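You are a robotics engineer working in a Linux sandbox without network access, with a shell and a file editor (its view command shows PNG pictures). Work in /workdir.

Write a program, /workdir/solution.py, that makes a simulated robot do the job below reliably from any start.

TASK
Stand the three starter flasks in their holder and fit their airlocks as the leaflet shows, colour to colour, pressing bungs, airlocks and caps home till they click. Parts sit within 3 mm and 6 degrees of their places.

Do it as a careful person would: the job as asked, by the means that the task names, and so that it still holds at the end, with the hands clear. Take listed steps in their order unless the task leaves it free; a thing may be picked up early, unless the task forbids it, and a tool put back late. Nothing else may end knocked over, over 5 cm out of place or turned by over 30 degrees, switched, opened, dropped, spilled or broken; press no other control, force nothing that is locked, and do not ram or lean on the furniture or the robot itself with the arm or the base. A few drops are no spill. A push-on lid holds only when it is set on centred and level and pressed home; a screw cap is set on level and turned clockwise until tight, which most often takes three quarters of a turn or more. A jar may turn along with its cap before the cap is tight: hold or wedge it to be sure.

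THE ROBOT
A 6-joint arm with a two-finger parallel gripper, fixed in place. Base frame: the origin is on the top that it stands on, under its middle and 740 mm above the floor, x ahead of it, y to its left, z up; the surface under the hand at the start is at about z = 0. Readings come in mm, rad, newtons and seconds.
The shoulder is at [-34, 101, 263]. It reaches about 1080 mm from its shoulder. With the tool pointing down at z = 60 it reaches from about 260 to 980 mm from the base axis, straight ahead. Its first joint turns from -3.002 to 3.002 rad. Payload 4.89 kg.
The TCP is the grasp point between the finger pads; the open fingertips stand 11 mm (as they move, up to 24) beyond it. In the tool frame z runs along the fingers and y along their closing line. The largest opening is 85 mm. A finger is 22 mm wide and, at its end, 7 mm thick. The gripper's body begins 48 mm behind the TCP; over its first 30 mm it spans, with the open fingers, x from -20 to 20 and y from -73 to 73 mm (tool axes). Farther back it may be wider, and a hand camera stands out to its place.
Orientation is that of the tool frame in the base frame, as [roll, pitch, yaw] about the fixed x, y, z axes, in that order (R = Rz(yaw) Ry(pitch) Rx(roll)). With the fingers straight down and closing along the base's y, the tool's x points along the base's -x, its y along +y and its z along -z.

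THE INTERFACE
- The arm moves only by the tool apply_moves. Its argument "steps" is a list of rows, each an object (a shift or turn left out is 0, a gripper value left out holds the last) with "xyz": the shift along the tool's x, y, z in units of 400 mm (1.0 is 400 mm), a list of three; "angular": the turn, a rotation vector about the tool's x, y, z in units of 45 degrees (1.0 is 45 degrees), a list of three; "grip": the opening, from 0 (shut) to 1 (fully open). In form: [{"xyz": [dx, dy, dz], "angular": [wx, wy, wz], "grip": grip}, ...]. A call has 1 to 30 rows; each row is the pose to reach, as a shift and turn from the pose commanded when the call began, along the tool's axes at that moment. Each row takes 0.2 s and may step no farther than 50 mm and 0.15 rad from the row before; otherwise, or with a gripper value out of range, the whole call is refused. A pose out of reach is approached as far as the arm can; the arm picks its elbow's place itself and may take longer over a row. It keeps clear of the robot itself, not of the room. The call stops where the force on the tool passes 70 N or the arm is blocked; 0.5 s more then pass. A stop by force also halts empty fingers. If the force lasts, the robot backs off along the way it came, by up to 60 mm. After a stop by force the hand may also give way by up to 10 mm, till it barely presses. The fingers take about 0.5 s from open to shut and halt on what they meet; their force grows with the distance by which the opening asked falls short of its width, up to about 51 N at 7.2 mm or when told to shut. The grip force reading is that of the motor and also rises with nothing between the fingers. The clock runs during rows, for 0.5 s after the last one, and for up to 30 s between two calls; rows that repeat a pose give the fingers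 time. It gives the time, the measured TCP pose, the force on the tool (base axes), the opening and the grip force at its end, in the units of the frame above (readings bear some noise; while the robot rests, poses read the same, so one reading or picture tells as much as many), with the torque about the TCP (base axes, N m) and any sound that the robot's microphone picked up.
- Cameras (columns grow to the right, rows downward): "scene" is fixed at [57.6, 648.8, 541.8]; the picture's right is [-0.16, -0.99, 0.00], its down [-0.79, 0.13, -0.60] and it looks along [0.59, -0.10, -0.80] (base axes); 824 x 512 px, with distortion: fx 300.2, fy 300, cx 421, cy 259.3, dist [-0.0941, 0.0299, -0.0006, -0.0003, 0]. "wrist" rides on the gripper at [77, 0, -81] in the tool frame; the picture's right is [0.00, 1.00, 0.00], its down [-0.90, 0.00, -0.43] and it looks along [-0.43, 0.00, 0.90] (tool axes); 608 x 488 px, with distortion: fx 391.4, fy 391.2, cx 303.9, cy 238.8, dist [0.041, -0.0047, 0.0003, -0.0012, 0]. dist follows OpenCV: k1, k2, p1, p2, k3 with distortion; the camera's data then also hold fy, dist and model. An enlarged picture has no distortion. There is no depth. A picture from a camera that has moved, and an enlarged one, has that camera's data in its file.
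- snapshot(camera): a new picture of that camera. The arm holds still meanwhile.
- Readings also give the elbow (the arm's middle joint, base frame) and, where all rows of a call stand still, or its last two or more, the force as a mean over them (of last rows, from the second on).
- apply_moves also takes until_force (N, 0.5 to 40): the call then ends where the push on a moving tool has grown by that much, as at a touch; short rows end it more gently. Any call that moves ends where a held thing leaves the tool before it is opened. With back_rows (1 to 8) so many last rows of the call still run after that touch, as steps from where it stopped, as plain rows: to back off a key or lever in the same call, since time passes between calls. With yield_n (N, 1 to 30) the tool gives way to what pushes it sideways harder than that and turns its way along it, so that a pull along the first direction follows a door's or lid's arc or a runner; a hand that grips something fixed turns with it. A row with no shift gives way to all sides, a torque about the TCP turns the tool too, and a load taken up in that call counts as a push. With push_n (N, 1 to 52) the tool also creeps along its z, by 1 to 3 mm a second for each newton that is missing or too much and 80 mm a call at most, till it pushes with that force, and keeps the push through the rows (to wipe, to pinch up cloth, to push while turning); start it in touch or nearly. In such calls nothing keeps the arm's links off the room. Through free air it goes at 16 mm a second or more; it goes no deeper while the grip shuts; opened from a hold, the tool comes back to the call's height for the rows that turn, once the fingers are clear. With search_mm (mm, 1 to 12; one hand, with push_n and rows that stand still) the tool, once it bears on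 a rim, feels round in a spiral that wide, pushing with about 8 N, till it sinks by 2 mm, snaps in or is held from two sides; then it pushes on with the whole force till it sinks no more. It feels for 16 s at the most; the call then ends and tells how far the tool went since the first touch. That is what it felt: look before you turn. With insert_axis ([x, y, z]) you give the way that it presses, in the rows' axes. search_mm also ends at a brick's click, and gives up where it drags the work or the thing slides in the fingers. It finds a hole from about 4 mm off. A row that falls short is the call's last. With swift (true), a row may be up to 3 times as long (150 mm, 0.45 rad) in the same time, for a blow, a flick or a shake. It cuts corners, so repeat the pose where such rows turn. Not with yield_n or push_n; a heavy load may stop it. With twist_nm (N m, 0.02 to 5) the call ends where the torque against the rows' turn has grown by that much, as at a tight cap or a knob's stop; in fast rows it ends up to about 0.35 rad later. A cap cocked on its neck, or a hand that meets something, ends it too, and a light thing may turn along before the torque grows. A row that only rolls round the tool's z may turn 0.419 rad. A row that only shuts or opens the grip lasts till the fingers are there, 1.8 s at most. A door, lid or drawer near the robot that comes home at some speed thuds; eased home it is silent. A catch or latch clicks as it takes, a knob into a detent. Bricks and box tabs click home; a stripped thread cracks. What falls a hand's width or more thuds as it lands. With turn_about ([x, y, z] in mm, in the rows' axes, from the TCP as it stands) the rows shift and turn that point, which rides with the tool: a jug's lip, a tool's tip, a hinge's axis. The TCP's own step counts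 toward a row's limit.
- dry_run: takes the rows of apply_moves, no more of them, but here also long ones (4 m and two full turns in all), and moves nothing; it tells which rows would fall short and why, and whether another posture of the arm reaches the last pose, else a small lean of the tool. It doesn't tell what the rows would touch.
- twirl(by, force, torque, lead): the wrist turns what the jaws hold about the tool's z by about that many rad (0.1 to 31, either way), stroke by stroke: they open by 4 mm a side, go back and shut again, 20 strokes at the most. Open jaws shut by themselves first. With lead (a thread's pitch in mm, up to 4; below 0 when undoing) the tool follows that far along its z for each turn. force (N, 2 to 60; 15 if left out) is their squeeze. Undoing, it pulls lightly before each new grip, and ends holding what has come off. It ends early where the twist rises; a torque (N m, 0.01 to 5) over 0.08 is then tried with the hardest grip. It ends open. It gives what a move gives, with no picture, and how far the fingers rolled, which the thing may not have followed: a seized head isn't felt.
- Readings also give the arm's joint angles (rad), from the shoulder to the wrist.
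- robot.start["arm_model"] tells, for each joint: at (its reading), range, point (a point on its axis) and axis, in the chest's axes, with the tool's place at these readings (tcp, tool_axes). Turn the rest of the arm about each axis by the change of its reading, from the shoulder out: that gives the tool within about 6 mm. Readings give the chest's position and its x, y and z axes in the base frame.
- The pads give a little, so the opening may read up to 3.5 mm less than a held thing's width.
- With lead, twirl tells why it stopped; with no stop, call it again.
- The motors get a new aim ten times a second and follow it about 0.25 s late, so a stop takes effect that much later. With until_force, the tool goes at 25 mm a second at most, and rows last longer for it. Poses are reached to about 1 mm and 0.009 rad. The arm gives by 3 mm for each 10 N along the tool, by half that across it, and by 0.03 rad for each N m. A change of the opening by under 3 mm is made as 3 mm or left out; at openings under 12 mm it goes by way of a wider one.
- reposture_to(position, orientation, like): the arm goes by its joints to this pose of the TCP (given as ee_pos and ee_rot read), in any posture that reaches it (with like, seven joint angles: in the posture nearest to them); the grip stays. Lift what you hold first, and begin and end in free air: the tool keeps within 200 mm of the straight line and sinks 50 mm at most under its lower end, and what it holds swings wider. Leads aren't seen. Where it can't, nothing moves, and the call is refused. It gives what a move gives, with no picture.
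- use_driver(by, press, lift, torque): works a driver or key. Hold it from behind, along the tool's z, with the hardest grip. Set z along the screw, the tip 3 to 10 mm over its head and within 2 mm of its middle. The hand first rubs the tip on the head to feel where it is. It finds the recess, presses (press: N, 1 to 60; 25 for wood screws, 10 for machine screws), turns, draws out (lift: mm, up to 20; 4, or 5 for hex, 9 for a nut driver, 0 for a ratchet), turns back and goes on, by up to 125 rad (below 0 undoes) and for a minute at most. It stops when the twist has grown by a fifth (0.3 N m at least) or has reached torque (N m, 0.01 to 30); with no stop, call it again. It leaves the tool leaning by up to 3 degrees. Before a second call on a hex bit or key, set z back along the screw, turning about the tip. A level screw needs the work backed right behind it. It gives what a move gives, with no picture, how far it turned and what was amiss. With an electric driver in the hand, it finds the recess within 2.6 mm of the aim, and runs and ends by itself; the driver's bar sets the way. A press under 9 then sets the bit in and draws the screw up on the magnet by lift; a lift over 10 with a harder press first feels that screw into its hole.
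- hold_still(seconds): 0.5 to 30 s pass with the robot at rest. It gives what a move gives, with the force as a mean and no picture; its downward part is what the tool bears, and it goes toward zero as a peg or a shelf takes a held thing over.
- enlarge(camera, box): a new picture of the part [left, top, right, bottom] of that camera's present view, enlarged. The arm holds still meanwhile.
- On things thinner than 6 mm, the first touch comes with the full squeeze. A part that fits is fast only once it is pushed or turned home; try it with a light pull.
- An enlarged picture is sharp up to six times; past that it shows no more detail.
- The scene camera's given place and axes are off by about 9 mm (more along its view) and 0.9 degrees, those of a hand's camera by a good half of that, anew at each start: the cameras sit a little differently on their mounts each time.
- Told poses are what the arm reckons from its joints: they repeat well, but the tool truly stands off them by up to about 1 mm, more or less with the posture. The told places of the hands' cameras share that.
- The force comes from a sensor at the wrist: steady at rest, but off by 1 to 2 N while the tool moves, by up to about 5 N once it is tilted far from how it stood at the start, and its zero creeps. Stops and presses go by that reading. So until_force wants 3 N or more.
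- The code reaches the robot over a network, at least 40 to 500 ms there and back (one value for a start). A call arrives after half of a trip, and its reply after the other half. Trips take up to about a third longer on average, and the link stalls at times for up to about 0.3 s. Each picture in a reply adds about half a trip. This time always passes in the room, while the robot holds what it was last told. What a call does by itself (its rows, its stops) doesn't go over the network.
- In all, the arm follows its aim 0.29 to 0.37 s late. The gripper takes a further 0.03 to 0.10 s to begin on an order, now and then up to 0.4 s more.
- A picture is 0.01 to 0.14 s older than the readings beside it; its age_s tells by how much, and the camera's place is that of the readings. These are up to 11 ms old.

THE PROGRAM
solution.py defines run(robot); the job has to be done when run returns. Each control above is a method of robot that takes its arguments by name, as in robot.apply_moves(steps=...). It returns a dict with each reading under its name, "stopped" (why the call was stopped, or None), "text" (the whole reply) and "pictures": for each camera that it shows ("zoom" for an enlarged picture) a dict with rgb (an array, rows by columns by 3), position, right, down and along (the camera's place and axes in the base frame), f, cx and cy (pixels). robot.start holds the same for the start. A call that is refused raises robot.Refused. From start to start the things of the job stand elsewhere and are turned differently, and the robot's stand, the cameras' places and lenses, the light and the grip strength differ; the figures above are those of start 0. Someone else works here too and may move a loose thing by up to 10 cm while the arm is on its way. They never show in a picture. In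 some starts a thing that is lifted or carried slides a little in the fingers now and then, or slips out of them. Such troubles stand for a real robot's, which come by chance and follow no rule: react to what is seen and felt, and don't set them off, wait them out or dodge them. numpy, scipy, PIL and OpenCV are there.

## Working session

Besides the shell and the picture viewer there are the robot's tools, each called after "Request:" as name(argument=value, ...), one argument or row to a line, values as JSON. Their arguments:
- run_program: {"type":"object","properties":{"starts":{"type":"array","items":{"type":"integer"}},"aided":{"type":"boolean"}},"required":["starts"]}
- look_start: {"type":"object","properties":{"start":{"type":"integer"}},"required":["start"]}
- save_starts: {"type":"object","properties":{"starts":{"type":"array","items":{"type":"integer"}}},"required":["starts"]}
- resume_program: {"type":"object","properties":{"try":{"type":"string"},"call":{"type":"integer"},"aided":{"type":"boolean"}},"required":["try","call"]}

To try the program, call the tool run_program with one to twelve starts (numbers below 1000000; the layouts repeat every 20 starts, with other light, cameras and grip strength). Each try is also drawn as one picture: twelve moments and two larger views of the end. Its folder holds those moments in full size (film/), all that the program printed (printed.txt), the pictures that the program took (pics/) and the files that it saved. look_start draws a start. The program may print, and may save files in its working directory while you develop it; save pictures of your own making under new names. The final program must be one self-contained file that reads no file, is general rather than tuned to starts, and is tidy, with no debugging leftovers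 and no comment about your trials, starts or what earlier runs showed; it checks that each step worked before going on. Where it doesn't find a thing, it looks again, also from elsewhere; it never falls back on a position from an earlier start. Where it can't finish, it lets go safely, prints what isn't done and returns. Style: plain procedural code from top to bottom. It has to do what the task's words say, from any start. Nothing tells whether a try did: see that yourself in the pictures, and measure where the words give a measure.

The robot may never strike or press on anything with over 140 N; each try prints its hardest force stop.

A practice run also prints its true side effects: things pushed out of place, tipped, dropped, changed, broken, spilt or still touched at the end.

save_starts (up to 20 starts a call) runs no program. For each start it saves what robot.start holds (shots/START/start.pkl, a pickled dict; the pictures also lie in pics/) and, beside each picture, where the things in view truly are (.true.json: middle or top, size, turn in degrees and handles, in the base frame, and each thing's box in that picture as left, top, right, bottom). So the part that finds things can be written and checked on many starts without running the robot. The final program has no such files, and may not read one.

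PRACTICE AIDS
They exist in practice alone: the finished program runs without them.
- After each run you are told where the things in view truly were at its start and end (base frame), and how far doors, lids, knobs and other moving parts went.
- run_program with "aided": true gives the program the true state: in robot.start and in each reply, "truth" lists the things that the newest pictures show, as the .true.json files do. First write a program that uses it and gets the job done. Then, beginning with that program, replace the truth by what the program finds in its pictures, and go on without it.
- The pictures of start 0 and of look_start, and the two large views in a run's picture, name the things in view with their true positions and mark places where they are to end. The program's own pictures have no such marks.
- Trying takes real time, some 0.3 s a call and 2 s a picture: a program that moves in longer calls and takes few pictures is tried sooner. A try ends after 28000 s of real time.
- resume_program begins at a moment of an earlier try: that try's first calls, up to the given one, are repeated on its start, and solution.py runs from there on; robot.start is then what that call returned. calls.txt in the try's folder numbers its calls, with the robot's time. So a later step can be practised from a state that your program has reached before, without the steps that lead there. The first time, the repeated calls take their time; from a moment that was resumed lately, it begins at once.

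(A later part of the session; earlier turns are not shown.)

```bash
cd /workdir; ls; cat build.sh; wc -l dev/*; cat tmp/lay.txt
```

```text
build.sh
dev
pics
runs
shots
solution.py
start0
tmp
#!/bin/bash
# build.sh            -> final program
# build.sh V [RESUME] [EXTRA] -> with development hooks
cd /workdir
cat dev/p1_geometry.py dev/p2_motion.py dev/p3_vision.py dev/p4_plan.py dev/p5_job.py > solution.py
if [ -n "$1" ]; then
  echo -e "\nVERBOSE = $1\nRESUME = '$2'" >> solution.py
  cat dev/dev.py >> solution.py
  if [ -n "$3" ]; then cat $3 >> solution.py; fi
fi
python -c "import ast;ast.parse(open('solution.py').read())"
    79 dev/base0.py
   105 dev/dev.py
    20 dev/e1.py
    44 dev/e2.py
    19 dev/e3.py
   304 dev/p1_geometry.py
   203 dev/p2_motion.py
   532 dev/p3_vision.py
   172 dev/p4_plan.py
   508 dev/p5_job.py
    38 dev/survey0.py
    34 dev/x_exp.py
    36 dev/x_shapes.py
     3 dev/x_survey.py
  2097 total
051_start40
051_start41
051_start43
051_start44
051_start45
051_start46
051_start48
051_start50
051_start53
051_start55
051_start58
051_start59
061_start62
061_start67
061_start69
061_start71
061_start72
061_start74
061_start76
061_start77
```

```bash
cd /workdir; cat dev/p1_geometry.py dev/p2_motion.py
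```

```text
"""Stand three flasks in their holder, then fit bungs, airlocks, bells and caps, colour to colour.

Lengths are in mm, angles in rad, forces in N. A thing is a dict with its kind, its colour and its
pose: "o" is the middle of its lower end and "R" its axes, of which z runs up through it.
"""
import types

import cv2
import numpy as np
from scipy.sparse.csgraph import dijkstra
from scipy.spatial.transform import Rotation

S = types.SimpleNamespace()  # what is known of the robot and the bench
UP = np.array([0.0, 0.0, 1.0])
COLOURS = ("red", "yellow", "blue")


class Trouble(Exception):
    """A step did not work."""


# ---------------------------------------------------------------- shapes of the things

# Each part is a stack of cones: (lower height, its radius, upper height, its radius, how it looks).
CONES = {
    "flask": [(0, 36, 10, 42.5, "glass"), (10, 42.5, 59.5, 29.45, "glass"), (59.5, 29.45, 81.6, 22.95, "colour"),
              (81.6, 22.95, 103, 17, "glass"), (103, 17, 140, 18.5, "glass")],
    "bung": [(0, 12.3, 6.8, 14.55, "colour"), (6.8, 14.55, 21, 14.55, "colour"), (21, 19.5, 31, 19.5, "colour"),
             (31, 19.5, 32, 18.5, "colour")],
    "airlock": [(0, 3.45, 8, 4.65, "grey"), (8, 4.65, 28, 4.65, "grey"), (28, 9.6, 35, 17, "grey"),
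                (35, 17.65, 48.8, 17.65, "colour"), (48.8, 17.05, 94, 17.05, "grey")],
    "bell": [(0, 11, 40, 11, "grey"), (40, 11, 42, 9, "grey")],
    "cap": [(0, 20.2, 11, 20.2, "colour"), (11, 20.2, 12, 19.2, "colour")],
}
# The outline that the hand keeps clear of: (heights, radii).
OUTLINE = {
    "flask": ((0, 8, 14, 103, 140), (36, 42.5, 42.5, 19, 19)),
    "bung": ((0, 18, 32), (14, 19.5, 19.5)),
    "airlock": ((0, 25, 33, 94), (4.5, 5, 17, 17)),
    "bell": ((0, 42), (11, 11)),
    "cap": ((0, 12), (20.2, 20.2)),
}
# A part on its side: (the rise of its axis, the height of its lower end's middle).
LYING = {"flask": (-0.18, 43.6), "bung": (0.33, 11.3), "airlock": (0, 17), "bell": (0, 11), "cap": (0, 20.2)}
PITCH, POCKET_FLOOR, HOLDER_TOP = 108.0, 6.0, 22.0
STAND_SIZE = np.array([184.0, 56.0, 36.0])
LEAFLET_WIDTH, LEAFLET_LENGTH, LEAFLET_LEAN = 420.0, 297.0, 0.47
# The holder's x runs from red to blue and its y toward the wall. The arm stays short of the wall
# and above the gear that stands at both ends of the bench: boxes as (low corner, high corner).
WALL = 440.0
BENCH_GEAR = [((470, -30, 0), (640, 160, 106)), ((640, -20, 0), (1300, 440, 275)),
              ((-1100, -360, 0), (-600, 0, 250))]
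UNSEEN = [((-420, -350, 0), (640, 440, 150)), ((-340, 240, 0), (300, 440, 275))]  # until it has been looked at
WORK_AREA = ((-470.0, -345.0), (530.0, 430.0))


def unit(v):
    return v / np.linalg.norm(v, axis=-1, keepdims=True)


def turn(rotation_vector):
    return Rotation.from_rotvec(rotation_vector).as_matrix()


def turn_vector(R):
    return Rotation.from_matrix(R).as_rotvec()


def angle_between(a, b):
    return np.arccos(np.clip(np.sum(unit(a) * unit(b), -1), -1, 1))


def align(a, b):
    """The smallest turn that takes direction a to direction b."""
    normal = np.cross(a, b)
    if np.linalg.norm(normal) < 1e-9:
        normal = np.cross(a, [0.6, 0.48, 0.64])
    return turn(unit(normal) * angle_between(a, b))


def level(yaw):
    return np.array([np.cos(yaw), np.sin(yaw), 0.0])


def lying_axis(kind, heading):
    return np.cos(LYING[kind][0]) * heading + np.sin(LYING[kind][0]) * UP


def new_thing(kind, colour, o, R):
    return {"kind": kind, "colour": colour, "o": np.array(o, float), "R": R, "state": "loose"}


def known_things():
    """All things whose place is known, but for the bells that are inside their airlocks."""
    return [S.holder] + S.fixtures + [part for part in S.parts if part["state"] != "lost"
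                                      and (part["kind"], part["state"]) != ("bell", "fitted")]


def name_of(thing):
    return "bell" if thing["kind"] == "bell" else f"{thing['colour']} {thing['kind']}"


def axis_of(thing):
    return thing["R"][:, 2]


def is_upright(thing):
    return bool(axis_of(thing)[2] > 0.95)


def yaw_of(thing):
    return np.arctan2(thing["R"][1, 0], thing["R"][0, 0])


def length_of(thing):
    return OUTLINE[thing["kind"]][0][-1]


def on_axis(thing, height):
    return thing["o"] + height * axis_of(thing)


def middle_of(thing):
    return on_axis(thing, length_of(thing) / 2)


def turned_round(thing):
    """The same thing with its ends exchanged."""
    return dict(thing, o=on_axis(thing, length_of(thing)), R=thing["R"] * (1, -1, -1))


def to_world(thing, points):
    return thing["o"] + np.asarray(points, float) @ thing["R"].T


def to_local(thing, points):
    return (points - thing["o"]) @ thing["R"]


def circle(radius, height, count):
    a = np.arange(count) * 2 * np.pi / count
    return np.stack([radius * np.cos(a), radius * np.sin(a), np.full(count, float(height))], 1)


def pocket_x(colour):
    return (COLOURS.index(colour) - 1) * PITCH


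def box_distance(points, low, high):
    d = np.maximum(np.asarray(low) - points, points - np.asarray(high))
    return np.linalg.norm(np.maximum(d, 0), axis=-1) + np.minimum(d.max(-1), 0)


def distance_to(thing, points):
    """About how far the points lie outside a thing."""
    p = to_local(thing, points)
    if thing["kind"] == "holder":
        block = box_distance(p, (-163, -69, -20), (163, 55, HOLDER_TOP))
        brackets = box_distance(p, (-185, -20, -20), (185, 20, 12))
        across = np.hypot(p[..., 0] - PITCH * np.clip(np.round(p[..., 0] / PITCH), -1, 1), p[..., 1])
        return np.maximum(np.minimum(block, brackets), np.minimum(41 - across, p[..., 2] - POCKET_FLOOR))
    if thing["kind"] == "stand":
        return box_distance(p, STAND_SIZE * (-0.5, -0.5, -1), STAND_SIZE * (0.5, 0.5, 1))
    if thing["kind"] == "leaflet":
        block = box_distance(p, (-LEAFLET_WIDTH / 2 - 4, -6, -20), (LEAFLET_WIDTH / 2 + 4, 200, 270))
        return np.maximum(block, p[..., 2] * np.sin(LEAFLET_LEAN) - p[..., 1] * np.cos(LEAFLET_LEAN) - 6)
    heights, radii = OUTLINE[thing["kind"]]
    out = np.hypot(p[..., 0], p[..., 1]) - np.interp(p[..., 2], heights, radii)
    beyond = np.maximum(-p[..., 2], p[..., 2] - heights[-1])
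    return np.hypot(np.maximum(out, 0), np.maximum(beyond, 0)) + np.minimum(np.maximum(out, beyond), 0)


def is_on_bench(place):
    """Whether a part can be at a place: over the table, and not in the robot's foot or among the leaflet's pictures."""
    bench = to_local(S.holder, place)[:2]
    return (np.all(bench > WORK_AREA[0]) and np.all(bench < WORK_AREA[1]) and np.linalg.norm(place[:2]) > 135
            and all(distance_to(thing, place) > -10 for thing in S.fixtures if thing["kind"] == "leaflet"))


def skin(thing):
    """Points on a part's surface, in its own axes."""
    heights, radii = OUTLINE[thing["kind"]]
    levels = np.union1d(heights, np.arange(0, heights[-1], 24))
    return np.vstack([circle(np.interp(h, heights, radii), h, 12) for h in levels])


# ---------------------------------------------------------------- the arm

SHOULDER = np.array([60.0, 0.0, 263.0])
UPPER_ARM, FOREARM, SIDE_OFFSET, WRIST_OFFSET, TOOL_LENGTH = 425.0, 392.0, 134.0, 100.0, 242.0
JOINT_LOW = np.array([-2.9, -1.6, 0.16, -1.1, 0.35, -2.98])
JOINT_HIGH = np.array([2.9, 1.9, 2.8, 4.7, 2.79, 2.98])
# Balls that cover the links: (along the upper arm, along the forearm, sideways, along the wrist, radius).
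ARM_BALLS = np.array(
    [(x, 0, 138, 0, 56) for x in range(85, 426, 68)]
    + [(425, 0, n, 0, 58) for n in (50, 95)]
    + [(425, x, 7, 0, 46) for x in range(0, 393, 49)]
    + [(425, x, 10, 0, 66) for x in range(147, 393, 35)]
    + [(425, 392, 50, 0, 45), (425, 392, 95, 0, 44)]
    + [(425, 392, 134, u, 45) for u in (-20, 20, 60, 100)], float)


def arm_axes(q):
    """For rows of joint angles: the directions of the links, the TCP and the tool's axes."""
    base, shoulder, elbow, pitch, swing, roll = (q[:, i:i + 1] for i in range(6))
    ahead = np.hstack([np.cos(base), np.sin(base), 0 * base])
    side = np.cross(UP, ahead)
    upper = np.sin(shoulder) * ahead + np.cos(shoulder) * UP
    fore = np.sin(shoulder + elbow) * ahead + np.cos(shoulder + elbow) * UP
    wrist = np.cos(shoulder + elbow - pitch) * ahead - np.sin(shoulder + elbow - pitch) * UP
    z = np.cos(swing) * side + np.sin(swing) * np.cross(side, wrist)
    x = -wrist * np.cos(roll) - np.cross(z, wrist) * np.sin(roll)
    p = SHOULDER + UPPER_ARM * upper + FOREARM * fore + SIDE_OFFSET * side + WRIST_OFFSET * wrist + TOOL_LENGTH * z
    return np.stack([upper, fore, side, wrist], 1), p, np.stack([x, np.cross(z, x), z], -1)


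def joints_for(p, R):
    """Joint angles for rows of tool poses, with the elbow up; NaN where a pose is out of reach."""
    x, z = R[..., 0], R[..., 2]
    w = p - TOOL_LENGTH * z - SHOULDER
    with np.errstate(invalid="ignore"):
        base = np.arctan2(w[..., 1], w[..., 0]) - np.arcsin(SIDE_OFFSET / np.hypot(w[..., 0], w[..., 1]))
        ahead = np.stack([np.cos(base), np.sin(base), 0 * base], -1)
        dip = np.arctan2(-np.sum(z * ahead, -1), -z[..., 2])
        wrist = np.cos(dip)[..., None] * ahead - np.sin(dip)[..., None] * UP
        out, up = np.sum((w - WRIST_OFFSET * wrist) * ahead, -1), (w - WRIST_OFFSET * wrist)[..., 2]
        elbow = np.arccos((out ** 2 + up ** 2 - UPPER_ARM ** 2 - FOREARM ** 2) / (2 * UPPER_ARM * FOREARM))
        shoulder = np.arctan2(out, up) - np.arctan2(FOREARM * np.sin(elbow), UPPER_ARM + FOREARM * np.cos(elbow))
        swing = np.arccos(np.sum(z * np.cross(UP, ahead), -1))
    roll = np.arctan2(np.sum(np.cross(x, wrist) * z, -1), -np.sum(wrist * x, -1))
    q = np.stack([base, shoulder, elbow, shoulder + elbow - dip, swing, roll], -1)
    centre = (JOINT_LOW + JOINT_HIGH) / 2
    return (q - centre + np.pi) % (2 * np.pi) - np.pi + centre


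def in_range(q):
    return np.all((q >= JOINT_LOW) & (q <= JOINT_HIGH), -1)


def elbow_room(q):
    """For rows of joint angles: how much nearer to the wall the elbow, which stands out sideways, may come.

    The arm is mounted so that it can always turn while its upper arm stands upright."""
    housing = to_local(S.holder, SHOULDER + (UPPER_ARM, 0, 188, 0) @ arm_axes(q)[0])
    return max(WALL - S.doubt - 66, to_local(S.holder, SHOULDER)[1] + 189) - housing[:, 1]


def fingertip(opening):
    """How far the fingertips stand beyond the TCP."""
    return np.interp(opening, (0, 20, 30, 41, 60, 85), (23.7, 24, 23.3, 22.2, 18.6, 11))


def hand_balls(opening):
    """Balls that cover the hand, as (x, y, z, radius) in the tool's axes; the 24 of the fingers come first."""
    y, z = opening / 2, fingertip(opening)
    fingers = [(x * (11 - r), side * (y + r), z - back, r) for side in (-1, 1) for x in (-1, 0, 1)
               for back, r in ((3, 3.2), (9, 5.6), (19, 6.8), (31, 7))]
    links = [(x, side * (y + out), z - back, r) for side in (-1, 1) for x in (-7, 7)
             for out, back, r in ((11, 42, 11), (19, 54, 13))]
    knuckles = [(x, side * 44, depth, 19) for side in (-1, 1) for x in (-4, 4) for depth in (-62, -92)]
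    body = [(0, 0, -72, 26), (0, 0, -105, 41), (0, 0, -140, 43), (0, 0, -175, 44), (0, 0, -215, 44), (0, 0, -262, 45),
            (82, 0, -92, 28), (50, 0, -110, 24), (-36, 0, -88, 22), (-36, 0, -104, 22)]
    return np.array(fingers + links + knuckles + body, float)


def clearance(q, opening, held=None, touching=()):
    """For rows of joint angles: how far the fingers and their load stay from all that they aren't meant to be
    touching, and how far the rest of the arm stays from everything."""
    links, p, R = arm_axes(q)
    hand = hand_balls(opening)
    fine = 24
    if held is not None:
        points = to_world(held, skin(held))
        hand = np.vstack([np.c_[points, np.zeros(len(points))], hand])
        fine += len(points)
    hand_points = p[:, None] + hand[:, :3] @ R.transpose(0, 2, 1)
    arm_points = SHOULDER + ARM_BALLS[:, :4] @ links
    points = np.concatenate([hand_points, arm_points], 1)
    radii = np.r_[hand[:, 3], ARM_BALLS[:, 4]]

    # Gaps count several times over where the hand has to come close: to the table, and to what it handles.
    bench = to_local(S.holder, points)
    d = points[..., 2] - radii
    d[:, :fine] = 4 * d[:, :fine] + 2
    d = np.minimum(d, WALL - S.doubt - bench[..., 1] - radii)
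    for low, high in S.keep_out:
        d = np.minimum(d, box_distance(bench, low, high) - radii)
    foot = np.maximum(np.hypot(points[..., 0], points[..., 1]) - 155, points[..., 2] - 70)
    plate = box_distance(points, (-135, -215, 67), (152, 132, 102))
    mast = np.hypot(points[..., 0] + 90, points[..., 1] + 170) - 35
    d = np.minimum(d, np.minimum.reduce([foot, plate, mast]) - radii)
    for thing in known_things():
        if thing is not S.held:
            handled = any(thing is other for other in touching)
            near = points[..., 2] - radii < (330 if thing["kind"] == "leaflet" else thing["o"][2] + 200)
            near[:, :fine] &= not handled
            gaps = distance_to(thing, points[near]) - radii[np.nonzero(near)[1]]
            d[near] = np.minimum(d[near], gaps * (3 if handled and thing["kind"] in CONES else 1))

    own = np.r_[:fine:5, fine:len(hand)]
    gaps = np.linalg.norm(hand_points[:, own, None] - arm_points[:, None, :16], axis=-1)
    gaps = (gaps - hand[own, 3, None] - ARM_BALLS[:16, 4]).min((1, 2))
    pedestal = (np.hypot(hand_points[..., 0] - SHOULDER[0], hand_points[..., 1]) - 75 - hand[:, 3]).min(1)
    return d[:, :fine].min(1), np.minimum.reduce([d[:, fine:].min(1), gaps - 6, pedestal])


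# ---------------------------------------------------------------- moving

ROW_MM, ROW_RAD = 47.0, 0.14
JOINT_LEVER = np.array([800.0, 700.0, 520.0, 330.0, 330.0, 260.0])
TRAVEL_MARGIN = 18.0


def set_pose(p, R):
    S.p, S.R = p, R
    if S.held is not None:
        S.held["o"], S.held["R"] = p + R @ S.grasp["o"], R @ S.grasp["R"]


def note(reply):
    """Keep a reply's readings."""
    S.reply = reply
    set_pose(np.array(reply["ee_pos"], float), Rotation.from_euler("xyz", reply["ee_rot"]).as_matrix())
    S.force = np.array(reply["wrist_force"], float)
    S.width, S.joints = reply["grip_width"], np.delete(reply["joint angles"], 2)
    S.clicked = S.clicked or any(sound in str(reply.get("heard")) for sound in ("snap", "click"))


def send(poses, **options):
    """Take the tool through the poses; False if it was stopped or fell short."""
    for first in range(0, len(poses), 30):
        batch = poses[first:first + 30]
        rows = [{"xyz": (S.aim_R.T @ (p - S.aim_p) / 400).tolist(),
                 "angular": (turn_vector(S.aim_R.T @ R) / (np.pi / 4)).tolist(),
                 "grip": S.opening / 85} for p, R in batch]
        try:
            note(S.robot.apply_moves(steps=rows, **options))
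        except S.robot.Refused as refusal:
            raise Trouble(f"a move was refused ({refusal})")
        S.aim_p, S.aim_R = batch[-1]
        if S.reply["stopped"] or "out of reach" in S.reply["text"]:
            S.aim_p, S.aim_R = S.p, S.R
            return False
    return True


def straight(p0, R0, p1, R1, step):
    """Poses along a straight line, without its first."""
    twist = turn_vector(R1 @ R0.T)
    count = int(max(1, np.ceil(np.linalg.norm(p1 - p0) / step), np.ceil(np.linalg.norm(twist) / ROW_RAD)))
    return [(p0 + s * (p1 - p0), turn(s * twist) @ R0) for s in np.arange(1, count + 1) / count]


def slide(p, R=None, step=25.0, **options):
    """Take the tool's aim straight to a pose."""
    return send(straight(S.aim_p, S.aim_R, p, S.aim_R if R is None else R, step), **options)


def steer(p, R, **options):
    """Take the tool itself straight to a pose, allowing for how far it now stands off its aim."""
    return slide(p + S.aim_p - S.p, R @ S.R.T @ S.aim_R, **options)


def set_opening(opening):
    S.opening = float(np.clip(opening, 0, 85))
    send([(S.aim_p, S.aim_R)])


def carries_flask():
    return S.held is not None and S.held["kind"] == "flask" and is_upright(S.grasp["origin"])


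def travel_slack(q):
    """For rows of joint angles, by how much the needs of free travel are exceeded: to keep clear of things, to pass
    over the loose ones wherever they may have been moved, to keep a held flask upright and the elbow off the wall."""
    fingers, rest = clearance(q, max(S.width, S.opening), S.grasp)
    _, p, R = arm_axes(q)
    points = hand_balls(S.width)[:, :3] if S.held is None else to_world(S.grasp, skin(S.grasp))
    flasks_about = S.held is None and any(part["kind"] == "flask" and part["state"] != "fitted" for part in S.parts)
    height = p[:, 2] + (R[:, 2] @ points.T).min(1) - (145 if flasks_about else 50)
    upright = 0 * height
    if carries_flask():
        upright = 200 * (0.2 - angle_between(R @ axis_of(S.grasp), UP))
    return np.stack([np.minimum(fingers, rest + 4) - TRAVEL_MARGIN, height, upright, elbow_room(q)], 1)


def way_stations(ends, spread, count):
    """Postures to travel by: above and inside both ends and upright along the wall, or else scattered between them."""
    if count:
        share = S.random.uniform(-0.1, 1.1, (count, 1))
        q = ends[0] + share * (ends[1] - ends[0]) + spread * S.random.normal(size=(count, 6))
        _, p, R = arm_axes(np.clip(q, JOINT_LOW, JOINT_HIGH))
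        p[:, 2] = S.random.uniform(min(arm_axes(ends)[1][:, 2]), 480, count)
        if carries_flask():
            R = np.array([align(r @ axis_of(S.grasp), UP) @ r for r in R])
    else:
        _, p, R = arm_axes(ends)
        moves = [(up, inward) for up in (0, 35, 80, 140, 220) for inward in (0, 110, 240) if up or inward]
        p = np.vstack([p + up * UP - inward * unit((p - SHOULDER) * (1, 1, 0)) for up, inward in moves])
        upright = ends + ends[:, 1:2] * (0, -1, 1, 0, 0, 0)
        upright[:, 0] = yaw_of(S.holder)
        _, along_wall, axes = arm_axes(upright)
        p, R = np.vstack([p, along_wall]), np.vstack([R] * len(moves) + [axes])
    q = joints_for(p, R)
    q = q[in_range(q)]
    return q[np.all(travel_slack(q) >= np.minimum(travel_slack(ends).min(0), 0), 1)] if len(q) else q


def find_route(start, goal):
    """Postures that lead clear of everything from start to goal, or None."""
    nodes = ends = np.array([start, goal])
    at_ends = travel_slack(ends) - (1, 3, 3, 1)
    checked = {}

    def is_free(a, b):
        q = np.linspace(nodes[a], nodes[b], int(np.linalg.norm((nodes[a] - nodes[b]) * JOINT_LEVER) / 20) + 3)
        from_ends = np.linalg.norm((q[:, None] - ends) * JOINT_LEVER, axis=-1)
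        needed = (at_ends + from_ends[..., None] * (0.08, 0.3, 0.1, 0.01)).min(1)
        return np.all(travel_slack(q) >= np.minimum(needed, 0))

    for spread, count in ((0, 0), (0.25, 60), (0.5, 120), (0.9, 200)):
        nodes = np.vstack([nodes, way_stations(ends, spread, count)])
        cost = np.linalg.norm((nodes[:, None] - nodes) * JOINT_LEVER, axis=-1) + 60
        for (a, b), free in checked.items():
            if not free:
                cost[a, b] = cost[b, a] = 0
        for _ in range(150):
            before = dijkstra(cost, indices=0, return_predecessors=True)[1]
            if before[1] < 0:
                break
            path = [1]
            while path[0] != 0:
                path.insert(0, before[path[0]])
            for a, b in zip(path, path[1:]):
                if (a, b) not in checked:
                    checked[a, b] = is_free(a, b)
                if not checked[a, b]:
                    cost[a, b] = cost[b, a] = 0
                    break
            else:
                return nodes[path]
    return None


def take_working_posture():
    """Swing an arm that stands in another posture, as with its wrist turned over, off the wall and bring it round there."""
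    ahead, away = arm_axes(S.joints[None])[1][0] - SHOULDER, to_world(S.holder, (0, -150, 0)) - SHOULDER
    swing = np.arctan2(np.cross(ahead, away)[2], ahead[:2] @ away[:2])
    _, points, axes = arm_axes(S.joints + np.linspace(0, swing, int(abs(swing) / 0.05) + 2)[:, None] * (1, 0, 0, 0, 0, 0))
    send(list(zip(points, axes)))
    q = np.array([np.arctan2(away[1], away[0]) - 0.27, 0, np.pi / 2, np.pi / 2, np.pi / 2, 0])
    _, (p,), (R,) = arm_axes(q[None])
    try:
        note(S.robot.reposture_to(position=p.tolist(), orientation=Rotation.from_matrix(R).as_euler("xyz").tolist(),
                                  like=np.insert(q, 2, 0).tolist()))
    except S.robot.Refused as refusal:
        raise Trouble(f"the arm could not take its working posture ({refusal})")
    S.aim_p, S.aim_R = S.p, S.R


def travel(p, R):
    """Take the tool to a pose in free air, round whatever is in the way."""
    if abs(S.joints - joints_for(S.p, S.R)).max() > 1:
        take_working_posture()
    route = find_route(joints_for(S.aim_p, S.aim_R), joints_for(p, R))
    if route is None:
        raise Trouble("no free way for the arm")
    poses = []
    for a, b in zip(route, route[1:]):
        _, points, axes = arm_axes(np.linspace(a, b, 41))
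        shifts = np.linalg.norm(np.diff(points, axis=0), axis=1) / ROW_MM
        turns = np.linalg.norm(turn_vector(axes[1:] @ axes[:-1].transpose(0, 2, 1)), axis=1) / ROW_RAD
        effort = np.r_[0, np.cumsum(np.maximum(shifts, turns) + 1e-6)]
        shares = np.interp(np.linspace(0, effort[-1], int(effort[-1] * 1.02) + 2)[1:], effort, np.linspace(0, 1, 41))
        _, points, axes = arm_axes(a + shares[:, None] * (b - a))
        poses += list(zip(points, axes)) + [(points[-1], axes[-1])]
    if not send(poses[:-1]):
        raise Trouble(f"the arm was stopped on its way ({S.reply['stopped'] or 'out of reach'})")
    if np.linalg.norm(S.p - S.aim_p) > 5 or np.linalg.norm(turn_vector(S.R @ S.aim_R.T)) > 0.03:
        S.aim_p, S.aim_R = S.p, S.R


def viewpoint(target, distance, away_from=(), along=None):
    """A tool pose that shows the target to the hand's camera: not from the given directions, and from steeply above
    or else as nearly along a line as can be."""
    tilts, bearings, rolls = np.meshgrid(np.radians([4, 14, 24, 34, 44, 54]), np.arange(12) * np.pi / 6,
                                         np.arange(12) * np.pi / 6)
    tilts, bearings, rolls = tilts.ravel(), bearings.ravel(), rolls.ravel()
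    outward = np.stack([np.sin(tilts) * np.cos(bearings), np.sin(tilts) * np.sin(bearings), np.cos(tilts)], 1)
    right = unit(np.cross(outward, np.stack([np.cos(rolls), np.sin(rolls), 0 * rolls], 1)))
    R = np.stack([right, np.cross(-outward, right), -outward], -1) @ turn([-0.1, 0, 0]) @ S.camera_axes
    p = target + distance * outward - R @ S.camera_place
    q = joints_for(p, R)
    cost = np.linalg.norm((q - joints_for(S.aim_p, S.aim_R)) * JOINT_LEVER, axis=1) + 900 * tilts
    if along is not None:
        cost += 3000 * np.arccos(np.minimum(abs(outward @ along), 1))
    for direction in away_from:
        cost += 3000 * np.maximum(0.55 - angle_between(outward, direction), 0)
    possible = in_range(q) & (elbow_room(q) > 8)
    order = [i for i in np.argsort(cost) if possible[i]]
    for i in order[:300]:
        sight = target + np.arange(70, distance, 15)[:, None] * outward[i]
        blocked = any(distance_to(thing, sight).min() < 12 < distance_to(thing, target)
                      for thing in known_things() if thing is not S.held)
        if not blocked and np.all(travel_slack(q[i:i + 1]) >= (8, 0, 0, 0)):
            return p[i], R[i]
    raise Trouble("no place to look from")
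```

```bash
cd /workdir; cat dev/p4_plan.py
```

```text
# ---------------------------------------------------------------- planning

STEPS = ("flask", "bung", "airlock", "bell", "cap")
SEATS = {"flask": 0.0, "bung": 120.0, "airlock": 124.0, "bell": 158.0, "cap": 209.0}  # over the flask's bottom
# Ways to hold a part: (its width there, the lowest height that the fingertips reach, how far they reach past its axis,
# the hand's leans from that axis in degrees, a drawback).
HOLDS = {
    "flask": [(35, 113, 14, (0, 15, 30, 45), 0)],
    "bung": [(38, 22, 0, (0, 12, 24, 36), 0), (38, 22, 5, (50, 65, 80), 20)],
    "airlock": [(33.5, 52, 9, (45, 60, 75, 90), 0), (33.5, 66, 9, (45, 60, 75, 90), 8), (33.5, 38, 9, (60, 75, 90), 8),
                (33.5, 76, 0, (0, 20), 0), (33.5, 44, 9, (105, 120, 135), 20), (33.5, 58, 4, (60, 75, 90, 105, 120), 25)],
    "bell": [(21.5, 33, 0, (0,), 0), (21.5, 33, 0, (12, 24, 36), 12), (21.5, 33, 5, (50, 65), 30)],
    "cap": [(41, 1.5, 0, (0, 12, 24, 36), 0), (41, 1.5, 5, (50, 65), 20)],
}
# Further ways, only to draw a part out of a corner or to turn it over.
MAKESHIFT_HOLDS = {
    "flask": [(35, 113, 7, (45, 53, 60), 10), (35, 101, 9, (75, 90, 105, 120), 30)],
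    "bung": [(29, 6, 5, (90, 105, 120, 135), 30)],
    "airlock": [(33.5, 82, 9, (60, 75, 90, 105), 45), (33.5, 82, 4, (60, 75, 90, 105), 55), (8.5, 2, 5, (75, 90, 105), 60)],
    "bell": [(21.5, 12, 5, (75, 90, 105, 120, 135), 30)],
    "cap": [(41, -15, 7, (120, 135), 30)],
}
# The flasks are a tight fit. In the middle pocket one comes to rest leaning: (shift, turn) in the holder's axes.
POCKET_FIT = {"red": ((-0.4, -0.3, 0), (0, 0, 0)), "yellow": ((-1.8, -1.7, 2.8), (-0.058, 0.061, 0)),
              "blue": ((0, 0, 0), (0, 0, 0))}
STAND_OFF, HOVER = 70.0, 46.0


def part_named(kind, colour):
    return next(part for part in S.parts if (part["kind"], part["colour"]) == (kind, colour))


def column(colour):
    return [thing for thing in known_things() if thing["colour"] == colour and thing["state"] == "fitted"]


def seat_of(part):
    """The part as it is to end: in or on its flask once that stands, and else where that flask is to stand."""
    base = part_named("flask", part["colour"])
    if base["state"] != "fitted":
        shift, twist = POCKET_FIT[part["colour"]]
        base = {"o": to_world(S.holder, np.add(shift, (pocket_x(part["colour"]), 0, POCKET_FLOOR))),
                "R": S.holder["R"] @ turn(twist)}
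    return dict(part, o=on_axis(base, SEATS[part["kind"]]), R=base["R"], state="fitted", drawback=0)


def release_pose(grasp, goal):
    """Where a part is let go. The fingers don't fit into an airlock, so a bell is let go from the rim's height:
    plumb over its seat, and a little uphill of that where the airlock leans."""
    if goal["kind"] == "bell" and goal["state"] == "fitted":
        rim = SEATS["airlock"] + CONES["airlock"][-1][2] - SEATS["bell"]
        return dict(goal, o=goal["o"] + (rim + 2 - grasp["lowest"]) * unit(UP - 0.3 * axis_of(goal)))
    return goal


def grasps_for(part, holds):
    """The part's pose in the tool's axes, for each way to hold it."""
    grasps = []
    for hold in holds:
        width, lowest, past, leans, drawback = hold
        for lean in np.radians(np.union1d(leans, np.negative(leans))):
            R = turn([0, np.pi + lean, 0])
            x = 6 * np.sign(lean) * (past < 7)
            height = lowest + past * abs(np.cos(lean)) + (11 - abs(x)) * abs(np.sin(lean))
            grip = np.array([x, 0, fingertip(width) - past])
            cost = drawback + (0 if part["kind"] == "airlock" else 15 * abs(lean))
            grasps.append(dict(part, o=grip - height * R[:, 2], R=R, lowest=lowest, height=height, width=width, cost=cost,
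                               firm=hold in HOLDS[part["kind"]]))
    return sorted(grasps, key=lambda grasp: grasp["cost"])


def hand_pose(pose, grasp, spins=0.0):
    """The tool's pose that brings a grasped part to a pose, turned about its own axis by each of the spins."""
    R = pose["R"] @ turn(np.multiply.outer(spins, UP)) @ grasp["R"].T
    return pose["o"] - R @ grasp["o"], R


def crowding(p, R, opening, held, touching, least):
    """For rows of tool poses: a cost that grows near things and near the joints' limits; infinite if too near."""
    q = joints_for(p, R)
    cost, valid = np.full(len(q), np.inf), in_range(q)
    if valid.any():
        q = q[valid]
        fingers, rest = clearance(q, opening, held, touching)
        cramp = np.maximum(0.25 - np.minimum(q - JOINT_LOW, JOINT_HIGH - q), 0).sum(1)
        cost[valid] = (np.interp(fingers - least, (-2, 0, 6), (70, 18, 0), left=np.inf)
                       + np.interp(rest, (3, 7, 28), (70, 21, 0), left=np.inf)
                       + np.interp(elbow_room(q), (0, 14), (40, 0), left=np.inf) + 60 * cramp)
    return cost


def plan_reach(part, pose, grasp):
    """The best way for the hand to be at a part's pose: free to come or go empty, and free to go or come loaded."""
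    fitted = pose["state"] == "fitted"
    touching = [part] + (column(part["colour"]) if fitted else [])
    supports = touching + [S.holder] + [thing for thing in S.fixtures if thing["kind"] == "stand"]
    out = axis_of(pose) if fitted or is_upright(pose) else UP
    width, spins = grasp["width"], np.arange(48) * np.pi / 24
    p, R = hand_pose(pose, grasp, spins)
    cost = 8 * angle_between(R[..., 2], -UP) + crowding(p, R, width, None, touching, 2)
    if fitted and part["kind"] == "flask":  # it will be turned either way in its pocket
        cost = np.max([np.roll(cost, k) for k in range(-2, 3)], 0)
    for height in (HOVER, HOVER / 2, 8):
        live = np.isfinite(cost)
        if not live.any():
            return None
        cost[live] += crowding(p[live] + height * out, R[live], width, grasp, supports, -2) / 3
    live = np.isfinite(cost)
    p, R, spins, cost = p[live], R[live], spins[live], cost[live]
    best = None
    for spare, rise, drawback in ((18, 0, 0), (18, 1, 4), (9, 0, 14), (9, 1, 18), (5.5, 0, 45)):
        if len(p) and (best is None or best["cost"] > cost.min() + drawback):
            away = STAND_OFF * unit(rise * UP - R[..., 2])
            total = cost + drawback + np.max([crowding(p + share * away, R, width + spare, None, touching, 2)
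                                              for share in (0, 0.15, 0.35, 0.6, 1)], 0)
            detours = np.linalg.norm((joints_for(p, R) - joints_for(S.aim_p, S.aim_R)) * JOINT_LEVER, axis=1)
            i = np.argmin(total + detours / 250)
            if total[i] < (np.inf if best is None else best["cost"]):
                best = {"cost": total[i], "spin": spins[i], "away": away[i], "out": out, "opening": width + spare}
    return best


def plan_move(part, goals, least=np.inf):
    """The best (grasp, way to pick the part up, goal) for taking it to one of the goals, or None if none costs less."""
    best = None
    makeshift = goals[0]["state"] == "loose" and (part["kind"] in ("flask", "airlock") or not is_upright(part))
    for grasp in grasps_for(part, HOLDS[part["kind"]] + MAKESHIFT_HOLDS[part["kind"]] * makeshift):
        pick = plan_reach(part, part, grasp) if grasp["cost"] < least else None
        for goal in goals:
            cost = np.inf if pick is None else grasp["cost"] + pick["cost"] + goal["drawback"]
            place = plan_reach(part, release_pose(grasp, goal), grasp) if cost < least else None
            if place is not None and cost + place["cost"] < least:
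                best, least = (grasp, pick, goal), cost + place["cost"]
    return best


def free_spots(part):
    """Poses on the bare table at which a part is easy to take and out of the way."""
    grid = to_world(S.holder, grid_of((-400, -240), (400, 300), 0, 20.0)).reshape(-1, 3)
    others = [thing for thing in known_things() if thing is not part] + [seat_of(f) for f in S.parts if f["kind"] == "flask"]
    room = np.min([distance_to(thing, grid + z * UP) for thing in others for z in (10, 100)], 0)
    reach = np.linalg.norm(grid[:, :2], axis=1)
    cost = (4 * np.maximum(110 - room, 0) + 2 * np.maximum(abs(reach - 560) - 120, 0)
            + 0.1 * np.linalg.norm(grid - part["o"], axis=1))
    kind, standing, lying = part["kind"], [], []
    for _ in range(3):
        place = grid[cost.argmin()]
        cost[np.linalg.norm(grid - place, axis=1) < 90] = np.inf
        standing.append(dict(part, o=place, R=np.eye(3), state="loose", drawback=0))
        lying.append(dict(part, o=place + LYING[kind][1] * UP + length_of(part) / 2 * unit(place), state="loose", flat=True,
                          R=align(UP, lying_axis(kind, -unit(place))), drawback=0 if kind == "airlock" else 60))
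    return lying if kind == "airlock" else standing + lying * (not is_upright(part))


def is_in_the_way(part):
    """Whether a loose part lies where a flask is to stand, or would be hard to take once the flasks stand there."""
    points = to_world(part, skin(part))
    flasks = [other for other in S.parts if other["kind"] == "flask" and other["state"] != "fitted" and other is not part]
    if not flasks or distance_to(S.holder, points).min() > 45:
        return False
    if any(distance_to(seat_of(flask), points).min() < 8 for flask in flasks):
        return True
    earlier = [other for other in S.parts if STEPS.index(other["kind"]) < STEPS.index(part["kind"])]
    present = [dict(other) for other in earlier]
    for other in earlier:
        other.update(seat_of(other))
    plan = plan_move(part, [seat_of(part)])
    for other, state in zip(earlier, present):
        other.update(state)
    return bool(earlier) and (plan is None or plan[0]["cost"] + plan[1]["cost"] > 45)
```

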